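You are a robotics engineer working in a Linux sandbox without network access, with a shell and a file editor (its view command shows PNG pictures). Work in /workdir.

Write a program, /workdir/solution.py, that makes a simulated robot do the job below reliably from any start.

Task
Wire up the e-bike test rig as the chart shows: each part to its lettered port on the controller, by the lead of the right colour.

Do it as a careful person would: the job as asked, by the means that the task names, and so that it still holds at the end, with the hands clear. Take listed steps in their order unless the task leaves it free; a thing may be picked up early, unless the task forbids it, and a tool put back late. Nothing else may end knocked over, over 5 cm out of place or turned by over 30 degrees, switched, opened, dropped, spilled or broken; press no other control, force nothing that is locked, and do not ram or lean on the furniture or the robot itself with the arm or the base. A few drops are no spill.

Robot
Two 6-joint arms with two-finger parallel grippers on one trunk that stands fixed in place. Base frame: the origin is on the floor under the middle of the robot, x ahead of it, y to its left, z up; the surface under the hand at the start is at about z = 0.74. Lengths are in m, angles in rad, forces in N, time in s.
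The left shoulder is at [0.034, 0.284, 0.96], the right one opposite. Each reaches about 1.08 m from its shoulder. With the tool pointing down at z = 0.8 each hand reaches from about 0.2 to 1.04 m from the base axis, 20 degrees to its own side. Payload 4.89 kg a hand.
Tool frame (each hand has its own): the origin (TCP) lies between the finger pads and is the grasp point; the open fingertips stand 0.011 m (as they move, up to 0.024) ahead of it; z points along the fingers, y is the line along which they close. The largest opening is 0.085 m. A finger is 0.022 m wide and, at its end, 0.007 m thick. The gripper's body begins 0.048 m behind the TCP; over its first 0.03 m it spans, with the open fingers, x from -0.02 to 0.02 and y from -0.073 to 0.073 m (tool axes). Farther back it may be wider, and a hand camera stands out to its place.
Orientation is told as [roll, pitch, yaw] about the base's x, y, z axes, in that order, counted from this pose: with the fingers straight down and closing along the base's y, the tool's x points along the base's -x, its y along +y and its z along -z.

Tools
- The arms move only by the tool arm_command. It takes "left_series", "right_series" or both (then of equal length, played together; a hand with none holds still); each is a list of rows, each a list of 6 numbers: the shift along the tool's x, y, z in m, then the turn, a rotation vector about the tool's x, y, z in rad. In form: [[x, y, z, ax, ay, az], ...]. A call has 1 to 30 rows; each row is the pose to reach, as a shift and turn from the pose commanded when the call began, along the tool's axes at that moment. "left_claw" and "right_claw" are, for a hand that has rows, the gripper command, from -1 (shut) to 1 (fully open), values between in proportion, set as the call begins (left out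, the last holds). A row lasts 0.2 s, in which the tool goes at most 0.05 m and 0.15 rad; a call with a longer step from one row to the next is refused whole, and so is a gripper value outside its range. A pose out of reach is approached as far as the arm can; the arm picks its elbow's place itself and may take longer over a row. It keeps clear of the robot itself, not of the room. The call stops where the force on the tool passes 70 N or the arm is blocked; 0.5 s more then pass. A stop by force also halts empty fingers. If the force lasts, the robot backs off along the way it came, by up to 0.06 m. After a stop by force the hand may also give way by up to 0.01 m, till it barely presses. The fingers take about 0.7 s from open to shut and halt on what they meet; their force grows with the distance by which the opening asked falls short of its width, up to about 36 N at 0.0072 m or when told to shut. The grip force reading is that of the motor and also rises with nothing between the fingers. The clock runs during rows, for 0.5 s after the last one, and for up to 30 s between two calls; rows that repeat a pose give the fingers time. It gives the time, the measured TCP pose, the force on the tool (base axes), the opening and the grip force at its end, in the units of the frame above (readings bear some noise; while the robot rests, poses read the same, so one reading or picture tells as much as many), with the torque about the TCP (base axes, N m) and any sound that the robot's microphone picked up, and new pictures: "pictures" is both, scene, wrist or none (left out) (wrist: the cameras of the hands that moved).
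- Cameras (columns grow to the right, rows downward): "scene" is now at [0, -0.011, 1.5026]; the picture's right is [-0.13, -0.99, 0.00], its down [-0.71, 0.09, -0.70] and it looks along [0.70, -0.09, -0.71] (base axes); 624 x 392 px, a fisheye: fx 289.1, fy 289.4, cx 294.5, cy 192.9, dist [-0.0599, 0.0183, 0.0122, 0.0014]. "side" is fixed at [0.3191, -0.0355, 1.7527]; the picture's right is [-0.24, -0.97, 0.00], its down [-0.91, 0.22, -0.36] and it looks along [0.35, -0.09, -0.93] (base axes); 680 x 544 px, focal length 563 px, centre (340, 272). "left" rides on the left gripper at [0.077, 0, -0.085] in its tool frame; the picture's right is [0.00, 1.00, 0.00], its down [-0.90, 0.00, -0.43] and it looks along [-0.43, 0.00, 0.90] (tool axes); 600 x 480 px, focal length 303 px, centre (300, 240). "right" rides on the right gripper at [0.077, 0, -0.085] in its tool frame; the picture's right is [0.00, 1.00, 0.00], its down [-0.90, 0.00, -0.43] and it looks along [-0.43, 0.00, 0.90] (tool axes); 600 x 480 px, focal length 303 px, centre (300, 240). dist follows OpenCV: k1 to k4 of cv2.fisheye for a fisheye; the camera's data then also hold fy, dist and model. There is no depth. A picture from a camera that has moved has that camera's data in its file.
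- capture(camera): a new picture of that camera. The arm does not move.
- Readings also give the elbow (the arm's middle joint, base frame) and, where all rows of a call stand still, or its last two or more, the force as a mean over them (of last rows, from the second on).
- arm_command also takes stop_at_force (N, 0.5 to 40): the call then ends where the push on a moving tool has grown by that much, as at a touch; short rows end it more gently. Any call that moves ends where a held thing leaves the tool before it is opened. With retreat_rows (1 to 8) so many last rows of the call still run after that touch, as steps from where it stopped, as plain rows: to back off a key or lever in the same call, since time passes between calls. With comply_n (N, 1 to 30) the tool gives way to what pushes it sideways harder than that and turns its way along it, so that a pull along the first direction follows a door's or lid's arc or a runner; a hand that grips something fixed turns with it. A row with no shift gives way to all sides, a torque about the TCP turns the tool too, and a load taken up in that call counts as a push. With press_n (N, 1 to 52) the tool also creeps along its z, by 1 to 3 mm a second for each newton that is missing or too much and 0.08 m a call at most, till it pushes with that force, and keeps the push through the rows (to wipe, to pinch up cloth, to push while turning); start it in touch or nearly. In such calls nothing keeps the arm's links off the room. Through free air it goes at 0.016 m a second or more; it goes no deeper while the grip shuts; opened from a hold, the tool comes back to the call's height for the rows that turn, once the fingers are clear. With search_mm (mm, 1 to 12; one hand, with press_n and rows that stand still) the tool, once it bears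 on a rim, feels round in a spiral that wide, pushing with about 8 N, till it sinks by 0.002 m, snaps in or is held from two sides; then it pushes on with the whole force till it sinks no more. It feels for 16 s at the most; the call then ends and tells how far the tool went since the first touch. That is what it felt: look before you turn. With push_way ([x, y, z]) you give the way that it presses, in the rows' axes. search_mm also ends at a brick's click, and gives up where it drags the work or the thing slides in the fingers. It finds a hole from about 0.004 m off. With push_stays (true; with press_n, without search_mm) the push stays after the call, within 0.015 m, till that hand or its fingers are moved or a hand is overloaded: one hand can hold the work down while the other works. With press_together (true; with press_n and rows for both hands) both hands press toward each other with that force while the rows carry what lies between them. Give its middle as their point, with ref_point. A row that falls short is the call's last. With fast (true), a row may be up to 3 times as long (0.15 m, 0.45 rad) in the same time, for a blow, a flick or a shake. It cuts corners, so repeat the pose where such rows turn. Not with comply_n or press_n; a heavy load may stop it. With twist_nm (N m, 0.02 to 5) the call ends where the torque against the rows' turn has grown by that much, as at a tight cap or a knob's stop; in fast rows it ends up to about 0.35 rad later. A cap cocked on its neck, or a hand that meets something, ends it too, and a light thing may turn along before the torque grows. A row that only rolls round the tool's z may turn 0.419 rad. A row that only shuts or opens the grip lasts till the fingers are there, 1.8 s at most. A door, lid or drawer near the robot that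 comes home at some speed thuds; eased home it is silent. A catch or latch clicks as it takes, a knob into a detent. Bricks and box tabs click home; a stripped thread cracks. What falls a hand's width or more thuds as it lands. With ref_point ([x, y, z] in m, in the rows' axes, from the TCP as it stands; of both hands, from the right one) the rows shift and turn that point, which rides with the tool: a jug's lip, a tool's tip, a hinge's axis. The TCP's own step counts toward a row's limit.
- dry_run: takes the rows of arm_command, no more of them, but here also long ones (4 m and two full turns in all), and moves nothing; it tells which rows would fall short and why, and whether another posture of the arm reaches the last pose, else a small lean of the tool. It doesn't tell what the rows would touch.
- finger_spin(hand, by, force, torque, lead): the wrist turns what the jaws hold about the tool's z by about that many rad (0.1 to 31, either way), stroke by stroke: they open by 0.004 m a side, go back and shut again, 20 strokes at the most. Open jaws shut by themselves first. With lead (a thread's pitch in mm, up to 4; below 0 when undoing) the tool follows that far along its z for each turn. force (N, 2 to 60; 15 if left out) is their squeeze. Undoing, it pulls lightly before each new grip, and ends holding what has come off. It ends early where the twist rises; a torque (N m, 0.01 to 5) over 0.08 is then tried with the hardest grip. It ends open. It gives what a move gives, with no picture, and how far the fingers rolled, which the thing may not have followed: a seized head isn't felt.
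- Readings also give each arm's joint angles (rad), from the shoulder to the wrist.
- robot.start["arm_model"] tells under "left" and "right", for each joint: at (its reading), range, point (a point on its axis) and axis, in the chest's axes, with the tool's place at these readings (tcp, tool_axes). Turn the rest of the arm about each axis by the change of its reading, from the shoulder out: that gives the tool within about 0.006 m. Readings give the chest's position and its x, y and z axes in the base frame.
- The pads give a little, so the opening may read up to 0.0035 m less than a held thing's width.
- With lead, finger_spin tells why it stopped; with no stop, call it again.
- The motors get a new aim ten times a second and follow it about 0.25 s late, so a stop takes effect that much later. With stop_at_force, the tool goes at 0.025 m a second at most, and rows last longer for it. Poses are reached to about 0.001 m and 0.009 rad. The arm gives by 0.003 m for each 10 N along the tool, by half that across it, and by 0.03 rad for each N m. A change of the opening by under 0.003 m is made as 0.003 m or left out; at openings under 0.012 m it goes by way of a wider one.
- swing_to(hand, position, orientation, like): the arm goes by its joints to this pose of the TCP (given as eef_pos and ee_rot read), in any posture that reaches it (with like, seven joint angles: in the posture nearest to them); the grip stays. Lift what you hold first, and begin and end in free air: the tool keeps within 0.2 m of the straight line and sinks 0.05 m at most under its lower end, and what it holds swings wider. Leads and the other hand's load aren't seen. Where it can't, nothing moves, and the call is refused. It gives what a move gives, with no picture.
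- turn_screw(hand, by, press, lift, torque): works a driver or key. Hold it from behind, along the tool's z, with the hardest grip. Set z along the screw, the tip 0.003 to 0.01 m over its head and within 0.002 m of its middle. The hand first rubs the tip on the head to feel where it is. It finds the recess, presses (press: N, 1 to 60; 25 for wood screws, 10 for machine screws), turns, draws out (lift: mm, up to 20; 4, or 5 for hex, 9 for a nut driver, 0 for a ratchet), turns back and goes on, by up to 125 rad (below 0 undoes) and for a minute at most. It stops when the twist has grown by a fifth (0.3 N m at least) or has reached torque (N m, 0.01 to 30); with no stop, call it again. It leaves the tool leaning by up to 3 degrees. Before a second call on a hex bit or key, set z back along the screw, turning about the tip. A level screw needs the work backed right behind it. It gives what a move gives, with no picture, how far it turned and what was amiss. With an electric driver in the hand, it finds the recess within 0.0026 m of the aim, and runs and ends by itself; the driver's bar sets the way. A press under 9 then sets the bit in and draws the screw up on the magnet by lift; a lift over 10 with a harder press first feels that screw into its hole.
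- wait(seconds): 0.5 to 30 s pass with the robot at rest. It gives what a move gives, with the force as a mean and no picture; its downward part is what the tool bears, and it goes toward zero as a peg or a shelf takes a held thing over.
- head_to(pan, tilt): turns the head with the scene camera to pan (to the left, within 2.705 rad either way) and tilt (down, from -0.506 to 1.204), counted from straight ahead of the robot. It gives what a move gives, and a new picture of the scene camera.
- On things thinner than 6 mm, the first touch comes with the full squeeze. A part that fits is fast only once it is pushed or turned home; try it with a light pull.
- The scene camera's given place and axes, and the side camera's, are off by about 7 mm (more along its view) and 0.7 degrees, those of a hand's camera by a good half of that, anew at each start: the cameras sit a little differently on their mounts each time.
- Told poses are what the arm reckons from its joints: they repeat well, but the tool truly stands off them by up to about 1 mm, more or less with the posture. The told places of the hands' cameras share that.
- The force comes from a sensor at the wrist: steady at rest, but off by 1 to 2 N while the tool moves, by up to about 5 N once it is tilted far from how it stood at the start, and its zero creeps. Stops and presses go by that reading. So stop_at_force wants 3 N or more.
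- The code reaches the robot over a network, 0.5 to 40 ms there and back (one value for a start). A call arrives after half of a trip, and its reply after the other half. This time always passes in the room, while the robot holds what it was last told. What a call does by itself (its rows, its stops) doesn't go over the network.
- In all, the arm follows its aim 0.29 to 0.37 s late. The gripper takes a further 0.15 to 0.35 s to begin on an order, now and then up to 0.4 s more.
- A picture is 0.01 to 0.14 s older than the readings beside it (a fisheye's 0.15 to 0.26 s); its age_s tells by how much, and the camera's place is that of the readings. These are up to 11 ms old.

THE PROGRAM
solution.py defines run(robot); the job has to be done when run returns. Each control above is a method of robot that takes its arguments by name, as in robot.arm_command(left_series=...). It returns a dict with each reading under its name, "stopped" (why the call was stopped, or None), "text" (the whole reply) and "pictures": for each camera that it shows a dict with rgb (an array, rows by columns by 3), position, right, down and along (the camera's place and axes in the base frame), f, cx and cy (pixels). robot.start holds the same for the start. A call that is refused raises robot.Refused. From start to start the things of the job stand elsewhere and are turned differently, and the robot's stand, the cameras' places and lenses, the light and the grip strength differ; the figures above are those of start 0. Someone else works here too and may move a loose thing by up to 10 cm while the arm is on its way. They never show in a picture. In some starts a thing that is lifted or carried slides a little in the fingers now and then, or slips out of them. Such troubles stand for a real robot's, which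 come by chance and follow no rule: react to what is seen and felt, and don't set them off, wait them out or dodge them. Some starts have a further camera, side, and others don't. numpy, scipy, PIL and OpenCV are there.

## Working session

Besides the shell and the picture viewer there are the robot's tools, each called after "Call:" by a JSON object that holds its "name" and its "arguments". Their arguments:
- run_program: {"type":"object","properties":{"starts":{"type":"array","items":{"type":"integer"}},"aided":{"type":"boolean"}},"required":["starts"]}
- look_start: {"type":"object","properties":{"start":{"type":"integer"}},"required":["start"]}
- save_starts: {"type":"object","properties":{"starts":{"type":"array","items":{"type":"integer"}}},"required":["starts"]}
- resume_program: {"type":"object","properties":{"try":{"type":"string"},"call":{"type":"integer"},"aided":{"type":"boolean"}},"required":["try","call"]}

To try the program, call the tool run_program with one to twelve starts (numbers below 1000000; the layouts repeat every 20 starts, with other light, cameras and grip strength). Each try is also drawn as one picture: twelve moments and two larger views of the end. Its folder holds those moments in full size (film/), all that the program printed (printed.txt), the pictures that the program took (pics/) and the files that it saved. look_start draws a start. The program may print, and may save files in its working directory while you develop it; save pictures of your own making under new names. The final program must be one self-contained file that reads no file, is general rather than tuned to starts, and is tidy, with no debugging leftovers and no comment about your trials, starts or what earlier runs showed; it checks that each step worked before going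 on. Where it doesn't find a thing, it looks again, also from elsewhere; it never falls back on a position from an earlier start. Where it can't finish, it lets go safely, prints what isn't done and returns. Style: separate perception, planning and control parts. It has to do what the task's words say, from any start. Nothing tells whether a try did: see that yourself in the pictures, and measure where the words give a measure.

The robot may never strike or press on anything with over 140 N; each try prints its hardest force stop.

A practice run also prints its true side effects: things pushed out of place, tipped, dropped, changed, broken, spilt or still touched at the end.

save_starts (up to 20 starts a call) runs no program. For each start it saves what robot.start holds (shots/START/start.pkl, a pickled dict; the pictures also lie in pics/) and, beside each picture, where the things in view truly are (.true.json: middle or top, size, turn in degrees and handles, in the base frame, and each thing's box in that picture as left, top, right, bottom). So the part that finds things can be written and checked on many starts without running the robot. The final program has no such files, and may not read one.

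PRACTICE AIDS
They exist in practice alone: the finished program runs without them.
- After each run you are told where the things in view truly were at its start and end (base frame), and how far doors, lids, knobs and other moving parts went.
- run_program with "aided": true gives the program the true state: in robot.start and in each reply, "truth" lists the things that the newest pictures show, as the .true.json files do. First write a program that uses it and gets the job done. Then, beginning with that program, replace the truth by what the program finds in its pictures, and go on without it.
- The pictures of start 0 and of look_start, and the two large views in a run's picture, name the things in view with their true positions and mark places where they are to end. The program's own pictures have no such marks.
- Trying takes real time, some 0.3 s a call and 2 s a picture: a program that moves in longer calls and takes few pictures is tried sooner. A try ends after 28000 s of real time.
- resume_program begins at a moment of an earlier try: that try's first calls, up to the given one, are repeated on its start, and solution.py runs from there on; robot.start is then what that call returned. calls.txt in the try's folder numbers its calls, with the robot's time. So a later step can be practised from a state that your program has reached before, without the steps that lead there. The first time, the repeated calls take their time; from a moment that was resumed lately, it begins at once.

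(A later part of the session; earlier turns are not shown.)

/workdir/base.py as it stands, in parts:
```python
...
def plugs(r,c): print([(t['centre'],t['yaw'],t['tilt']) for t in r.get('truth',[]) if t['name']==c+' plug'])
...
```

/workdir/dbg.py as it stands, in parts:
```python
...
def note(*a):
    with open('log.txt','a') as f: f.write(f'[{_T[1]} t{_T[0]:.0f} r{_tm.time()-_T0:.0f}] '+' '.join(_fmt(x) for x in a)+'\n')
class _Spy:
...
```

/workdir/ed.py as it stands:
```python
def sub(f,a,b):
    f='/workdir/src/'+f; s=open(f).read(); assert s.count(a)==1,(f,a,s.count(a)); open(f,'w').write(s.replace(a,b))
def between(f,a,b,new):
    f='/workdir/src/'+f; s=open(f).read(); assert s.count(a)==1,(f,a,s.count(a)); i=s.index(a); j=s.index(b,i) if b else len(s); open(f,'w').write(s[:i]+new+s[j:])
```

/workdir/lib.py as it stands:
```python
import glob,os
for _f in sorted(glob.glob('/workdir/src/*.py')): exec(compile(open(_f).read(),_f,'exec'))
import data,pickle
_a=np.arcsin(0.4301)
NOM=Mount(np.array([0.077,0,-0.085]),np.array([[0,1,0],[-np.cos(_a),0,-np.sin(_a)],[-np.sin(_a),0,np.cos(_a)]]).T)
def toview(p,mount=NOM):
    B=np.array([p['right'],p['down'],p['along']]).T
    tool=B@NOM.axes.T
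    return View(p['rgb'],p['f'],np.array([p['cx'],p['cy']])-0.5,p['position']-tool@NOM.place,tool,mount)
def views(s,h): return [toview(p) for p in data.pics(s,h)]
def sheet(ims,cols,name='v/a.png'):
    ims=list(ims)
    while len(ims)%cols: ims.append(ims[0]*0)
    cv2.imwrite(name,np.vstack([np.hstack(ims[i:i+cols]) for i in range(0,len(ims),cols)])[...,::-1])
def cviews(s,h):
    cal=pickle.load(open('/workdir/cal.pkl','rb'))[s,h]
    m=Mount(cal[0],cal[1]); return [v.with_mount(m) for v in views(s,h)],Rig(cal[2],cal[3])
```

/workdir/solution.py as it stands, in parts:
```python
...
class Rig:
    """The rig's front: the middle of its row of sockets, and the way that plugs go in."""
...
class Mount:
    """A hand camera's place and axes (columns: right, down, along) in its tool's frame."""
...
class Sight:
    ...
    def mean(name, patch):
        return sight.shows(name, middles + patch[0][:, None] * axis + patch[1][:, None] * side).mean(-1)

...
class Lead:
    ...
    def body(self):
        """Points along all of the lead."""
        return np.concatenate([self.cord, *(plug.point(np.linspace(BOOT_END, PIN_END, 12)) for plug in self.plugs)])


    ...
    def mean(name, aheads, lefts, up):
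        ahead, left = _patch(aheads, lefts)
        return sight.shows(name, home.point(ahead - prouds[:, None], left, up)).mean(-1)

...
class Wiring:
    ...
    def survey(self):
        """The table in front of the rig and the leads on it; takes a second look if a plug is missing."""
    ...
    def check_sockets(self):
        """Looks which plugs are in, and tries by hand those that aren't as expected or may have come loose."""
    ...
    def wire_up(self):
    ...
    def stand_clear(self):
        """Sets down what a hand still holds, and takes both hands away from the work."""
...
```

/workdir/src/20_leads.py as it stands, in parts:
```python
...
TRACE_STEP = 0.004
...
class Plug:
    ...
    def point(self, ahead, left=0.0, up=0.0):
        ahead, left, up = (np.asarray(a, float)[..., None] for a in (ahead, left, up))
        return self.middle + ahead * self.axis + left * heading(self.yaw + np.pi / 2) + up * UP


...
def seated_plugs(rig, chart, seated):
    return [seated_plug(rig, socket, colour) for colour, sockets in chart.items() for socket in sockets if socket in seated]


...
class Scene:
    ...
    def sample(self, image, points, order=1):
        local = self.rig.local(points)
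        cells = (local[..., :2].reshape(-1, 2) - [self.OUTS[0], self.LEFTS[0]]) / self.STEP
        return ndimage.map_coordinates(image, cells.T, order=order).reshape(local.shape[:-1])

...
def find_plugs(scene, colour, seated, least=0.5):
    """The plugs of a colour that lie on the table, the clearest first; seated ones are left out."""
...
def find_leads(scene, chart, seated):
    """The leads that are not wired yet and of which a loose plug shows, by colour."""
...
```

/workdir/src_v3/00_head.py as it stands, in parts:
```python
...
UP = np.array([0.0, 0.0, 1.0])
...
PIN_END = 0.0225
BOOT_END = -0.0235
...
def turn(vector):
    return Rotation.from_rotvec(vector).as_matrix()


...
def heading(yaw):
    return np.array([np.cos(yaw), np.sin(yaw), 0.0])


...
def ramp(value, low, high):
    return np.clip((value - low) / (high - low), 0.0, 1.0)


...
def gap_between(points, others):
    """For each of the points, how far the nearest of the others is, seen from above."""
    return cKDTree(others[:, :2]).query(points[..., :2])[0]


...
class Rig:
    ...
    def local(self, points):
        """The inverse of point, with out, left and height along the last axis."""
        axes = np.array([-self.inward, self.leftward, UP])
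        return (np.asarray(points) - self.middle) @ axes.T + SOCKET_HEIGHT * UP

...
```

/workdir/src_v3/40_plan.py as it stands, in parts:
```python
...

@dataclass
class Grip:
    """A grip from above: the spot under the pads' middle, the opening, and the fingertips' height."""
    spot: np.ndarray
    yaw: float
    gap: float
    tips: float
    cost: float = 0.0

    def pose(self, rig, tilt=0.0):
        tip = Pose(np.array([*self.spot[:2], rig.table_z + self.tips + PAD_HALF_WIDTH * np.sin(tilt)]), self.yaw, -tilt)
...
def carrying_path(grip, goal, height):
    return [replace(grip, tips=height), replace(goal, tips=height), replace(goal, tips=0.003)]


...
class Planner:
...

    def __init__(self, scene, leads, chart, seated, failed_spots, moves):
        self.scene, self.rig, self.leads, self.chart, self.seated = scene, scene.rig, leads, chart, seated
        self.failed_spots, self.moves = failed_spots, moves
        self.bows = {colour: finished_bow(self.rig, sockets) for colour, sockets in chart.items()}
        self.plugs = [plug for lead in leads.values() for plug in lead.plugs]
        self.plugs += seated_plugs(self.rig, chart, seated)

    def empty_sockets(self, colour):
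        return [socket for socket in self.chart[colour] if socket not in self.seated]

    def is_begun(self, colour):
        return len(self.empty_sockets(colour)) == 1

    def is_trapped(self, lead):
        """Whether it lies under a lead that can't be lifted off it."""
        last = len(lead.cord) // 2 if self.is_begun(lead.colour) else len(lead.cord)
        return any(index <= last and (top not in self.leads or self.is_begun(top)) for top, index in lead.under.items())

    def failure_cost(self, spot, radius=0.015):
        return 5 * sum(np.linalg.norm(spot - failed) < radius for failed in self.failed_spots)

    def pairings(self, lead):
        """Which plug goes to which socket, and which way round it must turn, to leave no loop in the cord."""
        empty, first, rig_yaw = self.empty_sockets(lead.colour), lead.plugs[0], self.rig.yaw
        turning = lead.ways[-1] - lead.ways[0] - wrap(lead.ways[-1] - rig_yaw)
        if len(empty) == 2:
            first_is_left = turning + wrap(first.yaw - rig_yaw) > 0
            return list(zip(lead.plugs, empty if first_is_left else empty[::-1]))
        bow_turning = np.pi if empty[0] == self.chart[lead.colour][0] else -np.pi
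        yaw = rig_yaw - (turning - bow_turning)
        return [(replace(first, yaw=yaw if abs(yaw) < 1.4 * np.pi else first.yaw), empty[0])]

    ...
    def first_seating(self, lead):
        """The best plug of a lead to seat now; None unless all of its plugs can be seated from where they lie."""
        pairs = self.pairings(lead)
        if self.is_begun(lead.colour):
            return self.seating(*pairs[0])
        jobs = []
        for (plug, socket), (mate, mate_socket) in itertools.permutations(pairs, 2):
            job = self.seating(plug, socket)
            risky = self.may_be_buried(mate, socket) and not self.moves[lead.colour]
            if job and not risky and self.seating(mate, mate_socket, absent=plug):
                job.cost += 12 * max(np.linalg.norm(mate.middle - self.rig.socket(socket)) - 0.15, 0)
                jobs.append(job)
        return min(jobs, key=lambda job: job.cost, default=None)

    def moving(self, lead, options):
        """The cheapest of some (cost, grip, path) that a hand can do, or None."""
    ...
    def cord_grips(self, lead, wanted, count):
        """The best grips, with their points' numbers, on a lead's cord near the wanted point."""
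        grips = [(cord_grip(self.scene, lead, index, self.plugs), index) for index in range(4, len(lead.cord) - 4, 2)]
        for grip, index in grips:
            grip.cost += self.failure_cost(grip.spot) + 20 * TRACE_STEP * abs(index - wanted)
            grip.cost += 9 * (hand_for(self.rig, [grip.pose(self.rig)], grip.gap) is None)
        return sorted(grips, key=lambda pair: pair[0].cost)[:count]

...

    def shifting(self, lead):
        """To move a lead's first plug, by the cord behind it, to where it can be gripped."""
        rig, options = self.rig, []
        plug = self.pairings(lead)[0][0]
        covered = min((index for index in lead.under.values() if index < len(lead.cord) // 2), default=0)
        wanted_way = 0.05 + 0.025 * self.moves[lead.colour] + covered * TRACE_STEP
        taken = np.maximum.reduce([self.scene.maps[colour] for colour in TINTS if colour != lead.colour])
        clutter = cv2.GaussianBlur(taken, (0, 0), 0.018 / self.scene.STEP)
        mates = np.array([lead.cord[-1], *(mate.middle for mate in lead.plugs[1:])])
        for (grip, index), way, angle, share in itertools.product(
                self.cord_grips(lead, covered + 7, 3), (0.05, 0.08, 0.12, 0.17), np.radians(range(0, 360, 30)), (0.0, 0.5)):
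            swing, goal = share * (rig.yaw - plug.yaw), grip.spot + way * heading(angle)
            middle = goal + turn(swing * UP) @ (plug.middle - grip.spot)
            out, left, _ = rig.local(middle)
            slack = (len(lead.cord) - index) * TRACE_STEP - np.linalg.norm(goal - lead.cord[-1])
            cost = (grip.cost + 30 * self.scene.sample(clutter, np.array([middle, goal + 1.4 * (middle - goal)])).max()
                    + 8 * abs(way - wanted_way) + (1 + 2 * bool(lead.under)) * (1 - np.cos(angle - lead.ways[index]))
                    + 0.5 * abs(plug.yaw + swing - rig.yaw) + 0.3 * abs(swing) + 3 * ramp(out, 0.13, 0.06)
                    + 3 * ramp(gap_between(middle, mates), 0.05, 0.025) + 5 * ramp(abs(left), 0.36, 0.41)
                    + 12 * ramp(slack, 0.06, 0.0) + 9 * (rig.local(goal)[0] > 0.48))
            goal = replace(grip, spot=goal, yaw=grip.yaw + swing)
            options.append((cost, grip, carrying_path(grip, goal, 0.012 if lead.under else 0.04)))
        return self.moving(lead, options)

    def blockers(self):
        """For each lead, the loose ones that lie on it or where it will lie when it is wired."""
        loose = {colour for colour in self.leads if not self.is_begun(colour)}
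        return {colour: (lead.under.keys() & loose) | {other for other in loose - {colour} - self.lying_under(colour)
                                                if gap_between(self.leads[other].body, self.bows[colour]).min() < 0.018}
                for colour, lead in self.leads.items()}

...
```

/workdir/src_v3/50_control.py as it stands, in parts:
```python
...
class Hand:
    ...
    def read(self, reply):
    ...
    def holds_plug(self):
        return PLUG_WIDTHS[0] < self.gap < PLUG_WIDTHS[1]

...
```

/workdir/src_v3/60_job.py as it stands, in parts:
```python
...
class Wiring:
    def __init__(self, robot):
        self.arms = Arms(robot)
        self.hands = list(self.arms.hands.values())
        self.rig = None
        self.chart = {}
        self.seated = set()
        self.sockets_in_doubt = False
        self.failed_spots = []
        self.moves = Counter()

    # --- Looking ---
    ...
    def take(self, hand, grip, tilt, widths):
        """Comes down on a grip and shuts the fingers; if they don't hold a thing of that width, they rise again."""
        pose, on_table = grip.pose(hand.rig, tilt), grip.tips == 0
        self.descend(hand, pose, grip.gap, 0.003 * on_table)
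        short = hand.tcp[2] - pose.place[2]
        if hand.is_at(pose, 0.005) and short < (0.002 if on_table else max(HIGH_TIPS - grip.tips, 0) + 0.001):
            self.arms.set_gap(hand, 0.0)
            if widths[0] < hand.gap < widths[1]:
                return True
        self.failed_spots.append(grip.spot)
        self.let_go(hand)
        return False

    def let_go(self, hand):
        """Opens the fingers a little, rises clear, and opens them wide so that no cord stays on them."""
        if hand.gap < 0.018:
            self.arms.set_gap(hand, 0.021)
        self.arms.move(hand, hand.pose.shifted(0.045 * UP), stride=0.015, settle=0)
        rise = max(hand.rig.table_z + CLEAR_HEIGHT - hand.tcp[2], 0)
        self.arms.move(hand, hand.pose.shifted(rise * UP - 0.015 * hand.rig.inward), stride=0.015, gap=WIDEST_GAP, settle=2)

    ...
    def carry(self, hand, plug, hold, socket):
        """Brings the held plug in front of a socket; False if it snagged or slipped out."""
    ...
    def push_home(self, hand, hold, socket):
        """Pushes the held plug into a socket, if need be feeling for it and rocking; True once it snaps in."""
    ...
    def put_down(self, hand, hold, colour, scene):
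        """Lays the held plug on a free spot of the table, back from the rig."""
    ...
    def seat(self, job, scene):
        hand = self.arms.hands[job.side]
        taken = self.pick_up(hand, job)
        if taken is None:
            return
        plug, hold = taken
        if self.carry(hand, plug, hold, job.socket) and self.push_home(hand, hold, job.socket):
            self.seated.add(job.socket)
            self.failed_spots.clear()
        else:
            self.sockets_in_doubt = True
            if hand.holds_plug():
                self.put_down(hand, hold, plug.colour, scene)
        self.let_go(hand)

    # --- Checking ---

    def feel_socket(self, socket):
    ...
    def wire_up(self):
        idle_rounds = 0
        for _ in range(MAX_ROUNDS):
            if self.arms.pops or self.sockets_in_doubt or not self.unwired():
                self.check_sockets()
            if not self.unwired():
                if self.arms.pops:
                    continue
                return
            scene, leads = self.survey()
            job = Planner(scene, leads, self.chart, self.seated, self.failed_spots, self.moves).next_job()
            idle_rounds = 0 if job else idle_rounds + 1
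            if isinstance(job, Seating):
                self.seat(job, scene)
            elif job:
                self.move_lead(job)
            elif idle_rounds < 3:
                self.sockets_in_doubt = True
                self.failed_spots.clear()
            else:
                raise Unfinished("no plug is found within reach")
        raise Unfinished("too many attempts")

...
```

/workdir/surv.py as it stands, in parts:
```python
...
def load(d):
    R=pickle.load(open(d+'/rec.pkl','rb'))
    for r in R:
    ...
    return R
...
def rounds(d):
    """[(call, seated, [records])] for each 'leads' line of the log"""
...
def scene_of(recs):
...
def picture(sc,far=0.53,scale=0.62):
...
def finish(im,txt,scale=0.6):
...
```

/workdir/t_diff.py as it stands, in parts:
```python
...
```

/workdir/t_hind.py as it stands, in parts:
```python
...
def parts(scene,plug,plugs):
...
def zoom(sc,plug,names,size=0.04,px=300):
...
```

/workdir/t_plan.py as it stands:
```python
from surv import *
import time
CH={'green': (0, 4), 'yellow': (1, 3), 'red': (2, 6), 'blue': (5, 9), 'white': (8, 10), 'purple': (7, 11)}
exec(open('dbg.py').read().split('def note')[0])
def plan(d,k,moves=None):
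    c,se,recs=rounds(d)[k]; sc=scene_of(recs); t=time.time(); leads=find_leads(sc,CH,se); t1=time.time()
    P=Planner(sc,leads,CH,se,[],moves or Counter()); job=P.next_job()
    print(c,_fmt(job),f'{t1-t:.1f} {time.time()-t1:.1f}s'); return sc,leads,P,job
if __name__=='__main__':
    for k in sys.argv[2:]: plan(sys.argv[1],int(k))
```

```bash
cd /workdir; python - <<'EOF'
from ed import *
P='40_plan.py'
sub(P,'''@dataclass
class Seating:''','''@dataclass
class Record:
    """What has been tried: where grips failed, how often each lead was moved, and which ones snagged."""
    failed_spots: list = field(default_factory=list)
    moves: Counter = field(default_factory=Counter)
    snagged: set = field(default_factory=set)


@dataclass
class Seating:''')
between(P,'    def __init__(self, scene, leads, chart, seated, failed_spots, moves):','        self.bows =','''    def __init__(self, scene, leads, chart, seated, record):
        self.scene, self.rig, self.leads, self.chart, self.seated = scene, scene.rig, leads, chart, seated
        self.record, self.moves = record, record.moves
''')
between(P,'    def is_trapped(self, lead):','    def pairings','''    def is_trapped(self, lead):
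        """Whether it lies under a lead that can't be lifted off it.

        A begun lead drags no second plug along, so for it that matters only once it has snagged.
        """
        return (any(top not in self.leads or self.is_begun(top) for top in lead.under)
                and (not self.is_begun(lead.colour) or lead.colour in self.record.snagged))

    def failure_cost(self, spot, radius=0.015):
        return 5 * sum(np.linalg.norm(spot - failed) < radius for failed in self.record.failed_spots)

''')
between(P,'    def shifting(self, lead):','    def blockers','''    def shifting(self, lead):
        """To move a lead's first plug, by the cord behind it, to where it can be gripped."""
        scene, rig, options = self.scene, self.rig, []
        plug = self.pairings(lead)[0][0]
        last = len(lead.cord) // 2 if self.is_trapped(lead) else 10
        covered = min((index for index in lead.under.values() if index < last), default=0)
        wanted_way = 0.05 + 0.025 * self.moves[lead.colour] + covered * TRACE_STEP
        others = self.chart.keys() - {lead.colour}
        crowding = scene.crowding(others)
        hanging = scene.crowding(colour for colour in others if len(self.empty_sockets(colour)) < 2)
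        mates = np.array([lead.cord[-1], *(mate.middle for mate in lead.plugs[1:])])
        for (grip, index), way, angle, share in itertools.product(
                self.cord_grips(lead, covered + 7, 3), (0.05, 0.08, 0.12, 0.17),
                np.radians(range(0, 360, 30)), (0.0, 0.5)):
            swing, spot = share * (rig.yaw - plug.yaw), grip.spot + way * heading(angle)
            middle = spot + turn(swing * UP) @ (plug.middle - grip.spot)
            out, left, _ = rig.local(middle)
            slack = (len(lead.cord) - index) * TRACE_STEP - np.linalg.norm(spot - lead.cord[-1])
            way_cost = (8 * abs(way - wanted_way) + 0.3 * abs(swing) + 12 * ramp(slack, 0.06, 0.0)
                        + (1 + 2 * bool(lead.under)) * (1 - np.cos(angle - lead.ways[index]))
                        + 30 * scene.sample(hanging, np.linspace(grip.spot, spot, 12)).max())
            end_cost = (30 * scene.sample(crowding, np.array([middle, spot + 1.4 * (middle - spot)])).max()
                        + 0.5 * abs(plug.yaw + swing - rig.yaw) + 3 * ramp(gap_between(middle, mates), 0.05, 0.025)
                        + 3 * ramp(out, 0.13, 0.06) + 5 * ramp(abs(left), 0.36, 0.41) + 9 * (rig.local(spot)[0] > 0.48))
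            path = carrying_path(grip, replace(grip, spot=spot, yaw=grip.yaw + swing), 0.012 if lead.under else 0.04)
            options.append((grip.cost + way_cost + end_cost, grip, path))
        return self.moving(lead, options)

''')
J='60_job.py'
sub(J,'''        self.failed_spots = []
        self.moves = Counter()
''','''        self.record = Record()
''')
s=open('src/'+J).read()
s=s.replace('self.seated, self.failed_spots, self.moves)','self.seated, self.record)').replace('self.failed_spots','self.record.failed_spots').replace('self.moves[','self.record.moves[')
open('src/'+J,'w').write(s)
between(J,'        plug, hold = taken\n','        self.let_go(hand)\n\n    # --- Checking','''        plug, hold = taken
        carried = self.carry(hand, plug, hold, job.socket)
        if carried and self.push_home(hand, hold, job.socket):
            self.seated.add(job.socket)
            self.record.failed_spots.clear()
        else:
            self.sockets_in_doubt = True
            if not carried:
                self.record.snagged.add(plug.colour)
            if hand.holds_plug():
                self.put_down(hand, hold, plug.colour, scene)
''')
EOF
sed -i 's/P=Planner(sc,leads,CH,se,\[\],moves or Counter())/P=Planner(sc,leads,CH,se,Record(moves=moves or Counter()))/' t_plan.py
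grep -h "carry False\|home False\|search_mm\|ref_point\|take False" runs/01[135]_*/log.txt | cut -c1-150 | head -20; grep -c "home True" runs/01[135]_*/log.txt | awk -F: '{s+=$2} END {print s}'
ls -d runs/015_start* | xargs -P 6 -n 1 python t_diff.py
```

```text
[315 t700 r820] push {'ref_point': [-0.023092899444706695, -6.043486819355126e-21, 0.019725822527868662]} True [0.0174 0.2546 0.0527] [-25.5  -0.7  -1
[154 t356 r444] push {'ref_point': [-0.023673629624234166, -4.532996476857907e-22, 0.019428502555624335]} True [0.0171 0.0192 0.0532] [-18.3  -0.9   1
[104 t269 r321] take False right grip(0.704 -0.129 20d g0.018 t0.0 c0.56) 0.0000 0.0852
121
57 c121 OLD move purple right grip(0.547 -0.134 -78d g0.018 t0.0 c0.08)  o grip(0.507 -0.065 
        NEW (<purple 0.5637 -0.1790 -67d s0.98> grip(0.559 -0.169 -67d g0.026 t0.0018 c0.45) right 0.0000 11 0.4456)
46 c130 OLD move white right grip(0.724 -0.311 -27d g0.018 t0.0 c0.18) 3 o grip(0.644 -0.311 
        NEW move white right grip(0.724 -0.311 -27d g0.018 t0.0 c0.14) 3 to grip(0.644 -0.311 -27d g0.018 t0.003 c0.14)
54 c165 OLD move red left grip(0.693 0.189 52d g0.018 t0.0 c0.24) 3 to g  to grip(0.608 0.041
        NEW (<red 0.7159 0.2207 54d s0.94> grip(0.713 0.217 54d g0.026 t0.0018 c0.00) left 0.0000 2 0.0000)
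54 c177 OLD move red left grip(0.612 0.037 39d g0.018 t0.0 c0.08) 3 to g to grip(0.542 -0.003
        NEW (<red 0.6465 0.0690 43d s0.95> grip(0.643 0.066 43d g0.026 t0.0018 c0.00) left 0.0000 2 0.0000)
54 c189 OLD move red right grip(0.552 -0.001 74d g0.018 t0.0 c0.08) 3 to to grip(0.492 -0.105
        NEW (<red 0.5629 0.0450 76d s0.92> grip(0.562 0.040 76d g0.026 t0.0018 c0.00) left 0.0000 2 0.0000)
56 c245 OLD move red left grip(0.562 0.016 -87d g0.018 t0.0 c0.08) 3 to   grip(0.562 -0.064 -
        NEW (<red 0.5617 0.0630 89d s0.97> grip(0.562 0.058 89d g0.026 t0.0018 c0.00) left 0.0000 2 0.0000)
56 c257 OLD move red right grip(0.566 -0.067 -84d g0.018 t0.0 c0.08) 3 t  grip(0.506 -0.171 -
        NEW (<red 0.5634 -0.0194 91d s0.91> grip(0.564 -0.024 91d g0.026 t0.0018 c0.00) left 0.0000 2 0.0000)
55 c131 OLD move red right grip(0.596 0.004 45d g0.018 t0.0 c0.08) 3 to  to grip(0.556 -0.066
        NEW (<red 0.6294 0.0374 43d s0.91> grip(0.626 0.034 43d g0.026 t0.0018 c0.00) left 0.0000 2 0.0000)
55 c260 OLD move purple right grip(0.553 -0.102 -59d g0.018 t0.0 c0.08)  o grip(0.484 -0.062 
        NEW (<purple 0.5827 -0.1386 -45d s0.92> grip(0.575 -0.131 -45d g0.019 t0.0047 c1.40) right 0.0000 11 1.4026)
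53 c130 OLD move green left grip(0.643 0.238 52d g0.018 t0.0 c1.44) 3 to  to grip(0.558 0.091
        NEW (<green 0.6935 0.3194 59d s0.98> grip(0.691 0.315 59d g0.026 t0.0018 c0.00) left 0.0000 0 0.0000)
53 c142 OLD move green left grip(0.583 0.106 53d g0.018 t0.0 c0.24) 3 to  to grip(0.479 0.046
        NEW (<green 0.6247 0.1544 47d s0.92> grip(0.621 0.151 47d g0.026 t0.0018 c0.00) left 0.0000 0 0.0000)

60 c97 OLD move purple right grip(0.704 -0.129 20d g0.018 t0.0 c0.56) 3 to grip(0.624 -0.129
        NEW (<purple 0.7736 -0.0912 31d s0.98> grip(0.769 -0.094 31d g0.019 t0.0047 c0.60) right 0.0000 11 0.6040)
60 c106 OLD move purple right grip(0.683 -0.138 17d g0.018 t0.0 c1.04) 3 to grip(0.603 -0.138
        NEW (<purple 0.7747 -0.0910 33d s0.96> grip(0.770 -0.094 33d g0.019 t0.0047 c0.48) right 0.0000 11 0.4784)
60 c156 OLD move blue right grip(0.576 -0.126 -89d g0.018 t0.0 c0.08) 3   grip(0.576 -0.206 -
        NEW (<blue 0.5765 -0.0785 89d s1.00> grip(0.576 -0.083 89d g0.026 t0.0018 c0.00) left 0.0000 5 0.0000)
59 c23 OLD move white right grip(0.431 -0.360 -67d g0.018 t0.0 c0.00) 1 o grip(0.284 -0.140 
        NEW move purple right grip(0.514 -0.048 81d g0.018 t0.0 c0.08) 10 to grip(0.304 -0.140 90d g0.018 t0.003 c0.08)
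59 c196 OLD move blue right grip(0.544 -0.268 39d g0.018 t0.0 c0.08) 3 t to grip(0.475 -0.308
        NEW (<blue 0.5970 -0.2528 6d s0.98> grip(0.586 -0.254 6d g0.026 t0.0018 c0.40) right 0.0000 5 0.4000)
58 c162 OLD move white right grip(0.669 -0.349 -7d g0.018 t0.0 c0.08) 3  to grip(0.589 -0.349
        NEW move white right grip(0.661 -0.348 -6d g0.018 t0.0 c0.08) 3 to grip(0.581 -0.348 -2d g0.018 t0.003 c0.08)
58 c245 OLD move red left grip(0.515 0.034 89d g0.018 t0.0 c0.08) 3 to g to grip(0.475 -0.035
        NEW (<red 0.5182 0.0815 86d s0.94> grip(0.518 0.077 86d g0.026 t0.0018 c0.00) left 0.0000 2 0.0000)
58 c257 OLD move red left grip(0.481 -0.039 88d g0.018 t0.0 c0.08) 3 to  to grip(0.481 -0.119
        NEW (<red 0.4836 0.0085 84d s0.89> grip(0.483 0.004 84d g0.026 t0.0018 c0.00) left 0.0000 2 0.0000)
58 c269 OLD move red right grip(0.481 -0.120 85d g0.018 t0.0 c0.08) 3 to to grip(0.481 -0.240
        NEW (<red 0.4887 -0.0734 77d s0.92> grip(0.488 -0.078 77d g0.026 t0.0018 c0.00) left 0.0000 2 0.0000)
58 c285 OLD move red right grip(0.474 -0.251 -76d g0.018 t0.0 c0.08) 3 t o grip(0.534 -0.355 
        NEW (<red 0.4663 -0.2044 97d s0.92> grip(0.467 -0.209 97d g0.026 t0.0018 c0.00) left 0.0000 2 0.0000)
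58 c297 OLD move red right grip(0.651 -0.304 64d g0.018 t0.0 c0.32) 3 to  to grip(0.651 -0.13
        NEW (<red 0.5112 -0.3109 113d s0.90> grip(0.513 -0.316 113d g0.026 t0.0018 c0.00) right 0.0000 2 0.0000)
58 c322 OLD move red right grip(0.549 -0.273 30d g0.018 t0.0 c1.36) 3 to to grip(0.634 -0.126
        NEW (<red 0.4672 -0.2630 162d s0.93> grip(0.472 -0.265 162d g0.026 t0.0018 c0.00) right 0.0000 2 0.0000)
58 c334 OLD move red right grip(0.601 -0.113 -79d g0.018 t0.0 c3.04) 3 t o grip(0.516 -0.260 
        NEW (<red 0.6200 -0.0530 67d s0.95> grip(0.618 -0.058 67d g0.026 t0.0018 c0.00) left 0.0000 2 0.0000)
58 c346 OLD move red right grip(0.565 -0.231 -36d g0.018 t0.0 c1.04) 3 t o grip(0.605 -0.301 
        NEW (<red 0.4743 -0.1916 126d s0.93> grip(0.477 -0.196 126d g0.026 t0.0018 c0.00) right 0.0000 2 0.0000)
58 c375 OLD move purple right grip(0.621 -0.150 74d g0.018 t0.0 c1.73) 3 to grip(0.536 -0.297
        NEW move purple right grip(0.621 -0.150 74d g0.018 t0.0 c1.45) 3 to grip(0.561 -0.254 74d g0.018 t0.003 c1.45)
```

```bash
cd /workdir; cat > t_z2.py <<'EOF'
from t_hind import *
ims=[]
for d,c0,col in (('runs/015_start60',97,'purple'),('runs/015_start46',130,'white'),('runs/015_start58',162,'white'),('runs/015_start55',260,'purple')):
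    for c,s,recs in rounds(d):
        if c==c0:
            sc=scene_of(recs[-4:]); pl=find_plugs(sc,col,s&set(CH[col]))[0]; print(d,c,s); parts(sc,pl,seated_plugs(sc.rig,CH,s))
            p=Plug(col,pl.middle,sc.rig.yaw-np.pi/2); ims.append(zoom(sc,p,[],0.11,400))
sheet(ims,4)
EOF
python t_z2.py; grep -n "^\[\(9[5-9]\|10[0-9]\) " runs/015_start60/log.txt | grep -v view | cut -c1-200
```

```text
runs/015_start60 97 {8, 10, 7}
    purple flank [37.3, 2.1, 4.7] over [250.1, 216.2, 144.0]
   cost 0.6040115237236023
runs/015_start46 130 {0, 1, 3, 4, 10}
    white flank [21.9, 44.6, 65.9] over [192.7, 178.6, 154.0]
   cost 7.4
runs/015_start58 162 {0, 1, 3, 4, 5, 9, 10}
    white flank [1.0, 21.5, 70.8] over [225.2, 212.5, 205.0]
   cost 7.0
runs/015_start55 260 {0, 1, 2, 3, 4, 5, 6, 7, 8, 9, 10}
    blue flank [59.2, 69.8, 72.2] over [0.0, 0.0, 0.0]
    purple flank [0.0, 0.0, 0.0] over [226.4, 230.2, 226.4]
   cost 1.4025771737098693
77:[95 t246 r293] result
82:[97 t251 r304] leads [7 8 10] [[green [<green 0.7967 0.2319 21d s1.00> <green 0.7750 0.2879 21d s0.96>] {}] [yellow [<yellow 0.5235 0.0309 1d s0.97> <yellow 0.5254 -0.0465 0d s0.93>] {}] [red [<red
83:[97 t251 r305] job move purple right grip(0.704 -0.129 20d g0.018 t0.0 c0.56) 3 to grip(0.624 -0.129 20d g0.018 t0.003 c0.56)
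85:[102 t265 r318]    ! [] stopped in row 6 (right hand): the force on the tool changed by as much as was asked; the commanded pose now lies on the row's line, as far along as the tool got
86:[104 t269 r321] take False right grip(0.704 -0.129 20d g0.018 t0.0 c0.56) 0.0000 0.0852
87:[104 t269 r321] result
92:[106 t274 r328] leads [7 8 10] [[green [<green 0.7962 0.2319 21d s0.99> <green 0.7742 0.2877 21d s0.96>] {}] [yellow [<yellow 0.5234 0.0310 2d s0.96> <yellow 0.5254 -0.0465 -1d s0.93>] {}] [red [<r
93:[106 t274 r328] job move purple right grip(0.683 -0.138 17d g0.018 t0.0 c1.04) 3 to grip(0.603 -0.138 17d g0.018 t0.003 c1.04)
```

View /workdir/v/a.png

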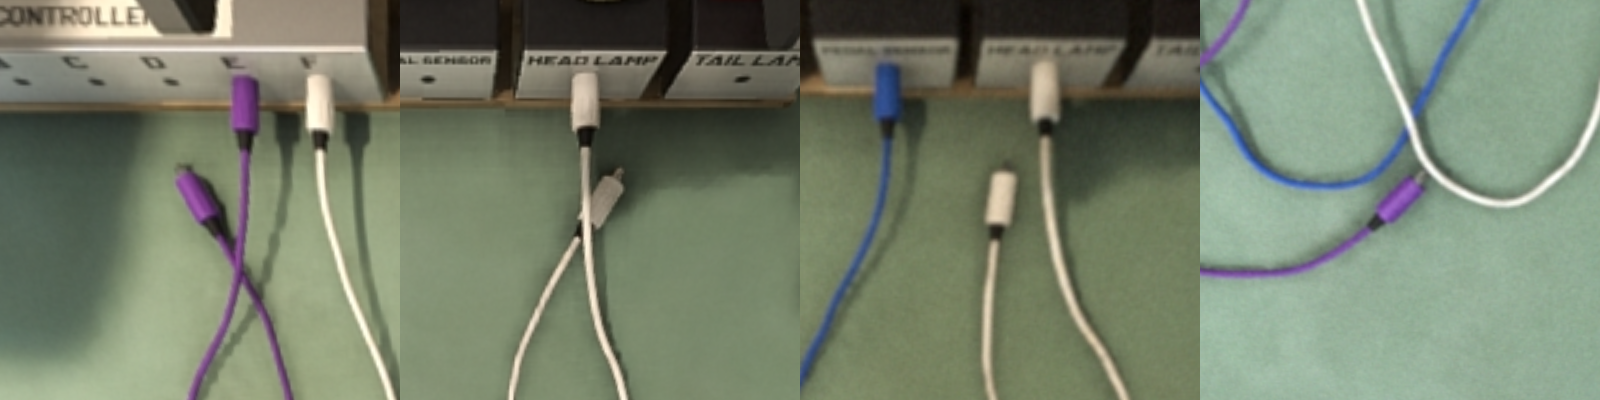

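```bash
cd /workdir; cat > t_self.py <<'EOF'
from t_plan import *
d=sys.argv[1]; L=open(d+'/log.txt').read().split('\n'); out=[]
for k,(c,se,recs) in enumerate(rounds(d)):
    old=next((l for l in L if l.startswith(f'[{c} ') and '] job' in l),'] job ?').split('] job ')[1]
    begun=[k for k,v in CH.items() if len(se&set(v))==1]
    if not begun and k>0: continue
    sc=scene_of(recs[-4:]); leads=find_leads(sc,{k:CH[k] for k in begun} if begun else CH,se)
    for col,l in leads.items():
        P=np.concatenate([l.plugs[0].point(np.arange(PIN_END,BOOT_END,-0.004)),l.cord]); n=len(P)-len(l.cord)
        D=np.linalg.norm(P[:,None,:2]-P[None,:,:2],axis=-1); I,J=np.indices(D.shape); D[J-I<20]=1
        i,j=np.unravel_index(D.argmin(),D.shape)
        if D.min()<0.006: out.append(f'{d[5:]} c{c} {col} {"begun" if col in begun else "loose"} d{D.min()*1000:.1f} at {i-n},{j-n} | {old[:40]}')
print('\n'.join(out),end='\n' if out else '')
EOF
ls -d runs/01[135]_start* | xargs -P 8 -n 1 python t_self.py 2>&1 | tail -40
```

```text
013_start46 c52 yellow begun d1.8 at -8,90 | (<yellow 0.7631 0.0211 -27d s0.85> grip(
013_start47 c193 white begun d1.4 at 12,78 | (<white 0.8205 -0.3312 -44d s0.96> grip(
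011_start45 c187 white begun d0.7 at 9,79 | (<white 0.7592 -0.4272 -52d s0.99> grip(
013_start42 c65 yellow begun d1.3 at -1,85 | (<yellow 0.7100 0.0527 -46d s0.82> grip(
013_start42 c74 yellow begun d1.0 at 0,85 | move yellow left grip(0.666 0.095 -38d g
013_start42 c118 red begun d0.5 at 19,71 | (<red 0.5895 0.2116 127d s0.89> grip(0.5
013_start50 c97 white begun d1.5 at 13,77 | (<white 0.7204 -0.3374 -43d s0.96> grip(
013_start50 c206 yellow begun d0.6 at 21,70 | (<yellow 0.6518 0.3534 82d s0.92> grip(0
013_start49 c142 blue begun d0.7 at 19,74 | (<blue 0.6779 -0.2823 -72d s0.97> grip(0
013_start52 c193 white begun d0.5 at 3,84 | (<white 0.8166 -0.3052 -41d s0.95> grip(
015_start46 c130 white begun d1.1 at -3,89 | move white right grip(0.724 -0.311 -27d 
015_start61 c211 white begun d1.7 at 10,80 | (<white 0.7180 -0.3263 -49d s0.98> grip(
015_start60 c97 purple begun d1.5 at 5,82 | move purple right grip(0.704 -0.129 20d 
015_start60 c106 purple begun d1.1 at 4,84 | move purple right grip(0.683 -0.138 17d 
```

```bash
cd /workdir; head -3 runs/015_start60/calls.txt; sed -n '93,98p' runs/015_start60/calls.txt | cut -c1-150; grep -n "^\[\(12[6-9]\|130\) " runs/015_start53/log.txt | grep -v view | cut -c1-100; cat > mkres2.py <<'EOF'
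# mkres2.py body.py rundir:call ... : one solution.py for several resumes, told apart by the clock
import sys,pickle,glob,re,numpy as np
T={}
for a in sys.argv[2:]:
    d,call=a.split(':'); call=int(call); R=pickle.load(open(d+'/rec.pkl','rb')); cal={}
    for r in R:
        if r['rig']: cal[r['side']]=(r['mount'][0].tolist(),r['mount'][1].tolist(),r['rig'][0].tolist(),float(r['rig'][1]))
    seated=[]; t=None
    for l in open(d+'/log.txt'):
        m=re.match(r'\[(\d+) t(\d+)',l)
        if int(m[1])<=call: t=int(m[2])
        m=re.match(r'\[(\d+) [^\]]*\] leads \[([\d ]*)\]',l)
        if m and int(m[1])<=call+2: seated=[int(x) for x in m[2].split()]
    T[t]=(cal,seated); print(a,t,seated)
src=''.join(open(f).read() for f in sorted(glob.glob('src/*.py')))+open('dbg.py').read()
src+=f'''
_CAL={T!r}
{open(sys.argv[1]).read()}
def run(robot):
    cal,seated=_CAL[min(_CAL,key=lambda t:abs(t-robot.start['t']))]
    robot=_Spy(robot)
    robot.start=robot.arm_command(left_series=[[0.0]*6],right_series=[[0.0]*6],pictures='wrist')
    w=Wiring(robot)
    for h in w.hands:
        c=cal[h.side]; h.mount=Mount(np.array(c[0]),np.array(c[1])); h.rig=Rig(np.array(c[2]),c[3])
    w.rig=Rig(np.mean([h.rig.middle for h in w.hands],axis=0),np.mean([h.rig.yaw for h in w.hands]))
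    w.chart={{'green': (0, 4), 'yellow': (1, 3), 'red': (2, 6), 'blue': (5, 9), 'white': (8, 10), 'purple': (7, 11)}}
    w.seated=set(seated)
    go(w,robot)
'''
open('solution.py','w').write(src)
EOF
cat > b1.py <<'EOF'
def go(w,robot):
    global MAX_ROUNDS
    MAX_ROUNDS=2 if len(w.seated)<10 else 14
    try: w.wire_up()
    except Unfinished as e: note('unfinished',e)
    w.survey(); w.check_sockets(); w.stand_clear()
EOF
python mkres2.py b1.py runs/015_start60:95 runs/015_start53:128 runs/015_start58:295 runs/015_start58:320
```

```text
1 2.3 s arm_command
2 5.0 s arm_command
3 7.1 s arm_command
93 242.5 s arm_command
94 244.0 s arm_command
95 245.8 s arm_command
96 248.9 s arm_command
97 251.3 s arm_command
98 257.7 s arm_command
103:[128 t327 r397] result
108:[130 t332 r404] leads [1 3 4 8 10] [[green [<green 0.6935 0.3194 59d s0.98>] {'yellow': 29}] [re
109:[130 t332 r405] job move green left grip(0.643 0.238 52d g0.018 t0.0 c1.44) 3 to grip(0.558 0.09
runs/015_start60:95 246 [7, 8, 10]
runs/015_start53:128 327 [1, 3, 4, 8, 10]
runs/015_start58:295 744 [0, 1, 3, 4, 5, 6, 7, 8, 9, 10, 11]
runs/015_start58:320 798 [0, 1, 3, 4, 5, 6, 8, 9, 10, 11]
```

Call:
{"name": "resume_program", "arguments": {"try": "015_start60", "call": 95}}

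```text
start 60: the program ran to its end; ended at 356 s after 40 calls; force stops 0; side effects: none; picture: runs/016_start60/film.png
truly, at the start (base frame, m): green lead middle [0.677, 0.218, 0.743]; green plug middle [0.774, 0.287, 0.746], turned -69.0 degrees; green plug middle [0.796, 0.231, 0.746], turned -69.0 degrees; yellow lead middle [0.607, 0.009, 0.745]; yellow plug middle [0.72, 0.023, 0.747], turned -96.0 degrees; yellow plug middle [0.724, -0.008, 0.746], turned -90.0 degrees; red lead middle [0.615, 0.112, 0.743]; red plug middle [0.728, 0.15, 0.746], turned -86.0 degrees; red plug middle [0.732, 0.09, 0.746], turned -86.0 degrees; blue lead middle [0.559, -0.247, 0.745]; blue plug middle [0.675, -0.213, 0.746], turned -89.0 degrees; blue plug middle [0.673, -0.28, 0.749], turned -89.0 degrees; white lead middle [0.634, -0.308, 0.743]; white plug middle [0.751, -0.308, 0.746], turned -105.0 degrees; white plug middle [0.739, -0.367, 0.746], turned -105.0 degrees; purple lead middle [0.676, -0.002, 0.743]
truly, at the end (base frame, m): green lead middle [0.677, 0.218, 0.743]; green plug middle [0.774, 0.287, 0.746], turned -69.0 degrees; green plug middle [0.796, 0.231, 0.746], turned -69.0 degrees; yellow lead middle [0.409, -0.008, 0.743]; yellow plug middle [0.523, 0.031, 0.747], turned -89.0 degrees; yellow plug middle [0.525, -0.047, 0.747], turned -91.0 degrees; red lead middle [0.679, -0.008, 0.75]; red plug middle [0.73, 0.145, 0.747], turned -39.0 degrees; red plug middle [0.812, -0.089, 0.774], turned -90.0 degrees; blue lead middle [0.431, -0.145, 0.743]; blue plug middle [0.545, -0.121, 0.747], turned -94.0 degrees; blue plug middle [0.543, -0.146, 0.747], turned -67.0 degrees; white lead middle [0.702, -0.246, 0.756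]; white plug middle [0.812, -0.165, 0.774], turned -90.0 degrees; white plug middle [0.812, -0.325, 0.774], turned -90.0 degrees; purple lead middle [0.755, -0.268, 0.768]
```

Call:
{"name": "resume_program", "arguments": {"try": "015_start53", "call": 128}}

```text
start 53: the program ran to its end; ended at 418 s after 35 calls; force stops 0; side effects: none; picture: runs/017_start53/film.png
truly, at the start (base frame, m): green lead middle [0.577, 0.381, 0.743]; green plug middle [0.69, 0.341, 0.746], turned -124.0 degrees; green plug middle [0.656, 0.291, 0.746], turned -124.0 degrees; yellow lead middle [0.535, 0.051, 0.744]; yellow plug middle [0.658, 0.081, 0.746], turned -87.0 degrees; yellow plug middle [0.642, 0.024, 0.747], turned -84.0 degrees; red lead middle [0.547, 0.152, 0.743]; red plug middle [0.653, 0.207, 0.746], turned -78.0 degrees; red plug middle [0.666, 0.148, 0.746], turned -78.0 degrees; blue lead middle [0.49, -0.092, 0.743]; blue plug middle [0.609, -0.085, 0.746], turned -101.0 degrees; blue plug middle [0.597, -0.144, 0.746], turned -101.0 degrees; white lead middle [0.575, -0.344, 0.743]; white plug middle [0.673, -0.277, 0.746], turned -70.0 degrees; white plug middle [0.693, -0.333, 0.746], turned -70.0 degrees; purple lead middle [0.618, -0.023, 0.743]
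truly, at the end (base frame, m): green lead middle [0.671, 0.175, 0.762]; green plug middle [0.762, 0.315, 0.774], turned -90.0 degrees; green plug middle [0.762, 0.037, 0.774], turned -90.0 degrees; yellow lead middle [0.653, 0.153, 0.756]; yellow plug middle [0.762, 0.235, 0.774], turned -90.0 degrees; yellow plug middle [0.762, 0.075, 0.774], turned -90.0 degrees; red lead middle [0.379, 0.165, 0.743]; red plug middle [0.492, 0.148, 0.747], turned -78.0 degrees; blue lead middle [0.381, -0.121, 0.743]; blue plug middle [0.496, -0.092, 0.747], turned -94.0 degrees; blue plug middle [0.497, -0.159, 0.747], turned -91.0 degrees; white lead middle [0.652, -0.193, 0.757]; white plug middle [0.762, -0.115, 0.774], turned -90.0 degrees; white plug middle [0.762, -0.275, 0.774], turned -90.0 degrees; purple lead middle [0.38, -0.248, 0.743]; purple plug middle [0.486, -0.261, 0.747], turned -117.0 degrees
```

Call:
{"name": "resume_program", "arguments": {"try": "015_start58", "call": 320}}

```text
start 58: the program ran to its end; ended at 906 s after 41 calls; force stops 0; side effects: none; picture: runs/018_start58/film.png
truly, at the start (base frame, m): green lead middle [0.622, 0.203, 0.743]; green plug middle [0.716, 0.276, 0.746], turned -67.0 degrees; green plug middle [0.74, 0.221, 0.746], turned -67.0 degrees; yellow lead middle [0.588, -0.048, 0.743]; yellow plug middle [0.707, -0.044, 0.746], turned -103.0 degrees; yellow plug middle [0.694, -0.102, 0.746], turned -103.0 degrees; red lead middle [0.586, 0.072, 0.743]; red plug middle [0.688, 0.134, 0.746], turned -73.0 degrees; red plug middle [0.705, 0.077, 0.746], turned -73.0 degrees; blue lead middle [0.578, -0.343, 0.743]; blue plug middle [0.658, -0.255, 0.746], turned -57.0 degrees; blue plug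 middle [0.691, -0.305, 0.746], turned -57.0 degrees; white lead middle [0.553, -0.491, 0.743]; white plug middle [0.646, -0.417, 0.746], turned -66.0 degrees; white plug middle [0.67, -0.472, 0.746], turned -66.0 degrees; purple lead middle [0.631, -0.155, 0.743]
truly, at the end (base frame, m): green lead middle [0.672, 0.076, 0.761]; green plug middle [0.762, 0.215, 0.774], turned -90.0 degrees; green plug middle [0.762, -0.063, 0.774], turned -90.0 degrees; yellow lead middle [0.653, 0.054, 0.755]; yellow plug middle [0.762, 0.135, 0.774], turned -90.0 degrees; yellow plug middle [0.762, -0.025, 0.774], turned -90.0 degrees; red lead middle [0.666, -0.053, 0.761]; red plug middle [0.762, 0.055, 0.774], turned -90.0 degrees; red plug middle [0.762, -0.139, 0.774], turned -90.0 degrees; blue lead middle [0.659, -0.181, 0.756]; blue plug middle [0.762, -0.101, 0.774], turned -90.0 degrees; blue plug middle [0.762, -0.295, 0.774], turned -90.0 degrees; white lead middle [0.653, -0.291, 0.756]; white plug middle [0.762, -0.214, 0.774], turned -91.0 degrees; white plug middle [0.762, -0.375, 0.774], turned -90.0 degrees; purple lead middle [0.673, -0.302, 0.763]
```

```bash
cd /workdir; for d in 016_start60 017_start53 018_start58; do echo == $d; grep -v "view\|leads" runs/$d/log.txt | cut -c1-150; done; cat > t_m.py <<'EOF'
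from surv import *
ims=[]
for d in sys.argv[1:]:
    S=rounds(d); ims+=[finish(picture(scene_of(recs[-4:])),f'{d[-2:]} c{c}') for c,se,recs in (S[0],S[1],S[-1])]
sheet(ims,3)
EOF
python t_m.py runs/016_start60 runs/017_start53 runs/018_start58
```

```text
== 016_start60
[3 t252 r225] job (<purple 0.7736 -0.0918 31d s0.97> grip(0.769 -0.094 31d g0.019 t0.0047 c0.68) right 0.0000 11 0.6752)
[9 t268 r236] take True right grip(0.771 -0.094 30d g0.019 t0.0018 c0.30) 0.0000 0.0127
[9 t268 r236] pick <purple 0.7751 -0.0915 30d s0.98>
[11 t286 r268] carry True 0.0127 [0.  0.6 0.9]
[15 t292 r279] push [] True [ 0.0154 -0.3347  0.0535]
[15 t292 r279] home True
[18 t297 r282] result
[20 t302 r288] job (<red 0.7326 0.0890 5d s0.91> grip(0.728 0.089 5d g0.026 t0.0018 c0.00) right 0.0000 6 1.3037)
[26 t317 r296] take True right grip(0.728 0.088 4d g0.026 t0.0018 c0.00) 0.0000 0.0127
[26 t317 r296] pick <red 0.7330 0.0885 4d s0.95>
[28 t329 r310] carry True 0.0127 [-0.1  0.1  0.6]
[32 t335 r318] push [] True [ 0.0154 -0.0191  0.0534]
[32 t335 r318] home True
[35 t340 r321] result
[35 t340 r321] unfinished too many attempts
[39 t354 r334] sockets 6:-1.5 7:-1.0 8:-1.0 10:-1.0 11:-1.5
[39 t354 r334] result checked [6 7 8 10 11]
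== 017_start53
[3 t333 r322] job (<green 0.6936 0.3202 59d s0.96> grip(0.691 0.316 59d g0.026 t0.0018 c0.00) left 0.0000 0 0.0000)
[9 t348 r332] take True left grip(0.691 0.314 60d g0.026 t0.0018 c0.00) 0.0000 0.0128
[9 t348 r332] pick <green 0.6932 0.3187 60d s1.00>
[10 t354 r342] carry True 0.0128 [-0.2  0.1 -0.1]
[14 t360 r351] push [] True [0.0162 0.3354 0.0533]
[14 t360 r351] home True
[17 t364 r354] result
[19 t369 r363] job move purple left grip(0.539 -0.019 84d g0.018 t0.0 c0.08) 10 to grip(0.305 -0.240 90d g0.018 t0.003 c0.08)
[24 t384 r372]    ! [] stopped in row 8 (left hand): the force on the tool changed by as much as was asked; the commanded pose now lies on the row's l
[25 t385 r374] take True left grip(0.540 -0.019 84d g0.018 t0.0 c0.08) 0.0000 0.0036
[30 t402 r396] result
[30 t402 r396] unfinished too many attempts
[34 t415 r408] sockets 0:-1.0 1:-1.0 3:-1.0 4:-1.0 8:0.0 10:0.0
[34 t415 r408] result checked [0 1 3 4 8 10]
== 018_start58
[3 t805 r838] job (<red 0.4671 -0.2630 162d s0.94> grip(0.472 -0.265 162d g0.026 t0.0018 c0.00) right 0.0000 2 0.0000)
[9 t820 r849] take True right grip(0.470 -0.264 162d g0.026 t0.0018 c0.00) 0.0000 0.0127
[9 t820 r849] pick <red 0.4654 -0.2626 162d s0.98>
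[11 t842 r893] carry True 0.0127 [-0.1  0.3  0.2]
[15 t847 r904] push [] True [0.016  0.1747 0.054 ]
[15 t847 r904] home True
[18 t851 r907] result
[20 t857 r914] job (<purple 0.6803 -0.1535 52d s0.97> grip(0.677 -0.157 52d g0.026 t0.0018 c0.00) right 0.0000 7 0.0000)
[26 t871 r925] take True right grip(0.676 -0.158 51d g0.026 t0.0018 c0.00) 0.0000 0.0127
[26 t871 r925] pick <purple 0.6796 -0.1537 51d s0.99>
[27 t878 r938] carry True 0.0127 [-0.2  0.2  0.7]
[31 t883 r947] push [] True [ 0.0175 -0.0574  0.0534]
[31 t883 r947] home True
[34 t888 r950] result
[36 t894 r955] sockets 0:-1.0 1:-1.0 2:-1.5 3:-1.5 4:-1.5 5:-1.5 6:-1.5 7:-1.0 8:-0.5 9:-1.0 10:-1.0 11:-1.0
[36 t894 r955] result checked [0 1 2 3 4 5 6 7 8 9 10 11]
[40 t904 r965] sockets 0:-1.0 1:-1.5 2:-0.5 3:-1.5 4:-1.5 5:-1.0 6:-1.5 7:-2.0 8:-2.0 9:-1.5 10:-1.5 11:-1.5
[40 t904 r965] result checked [0 1 2 3 4 5 6 7 8 9 10 11]
```

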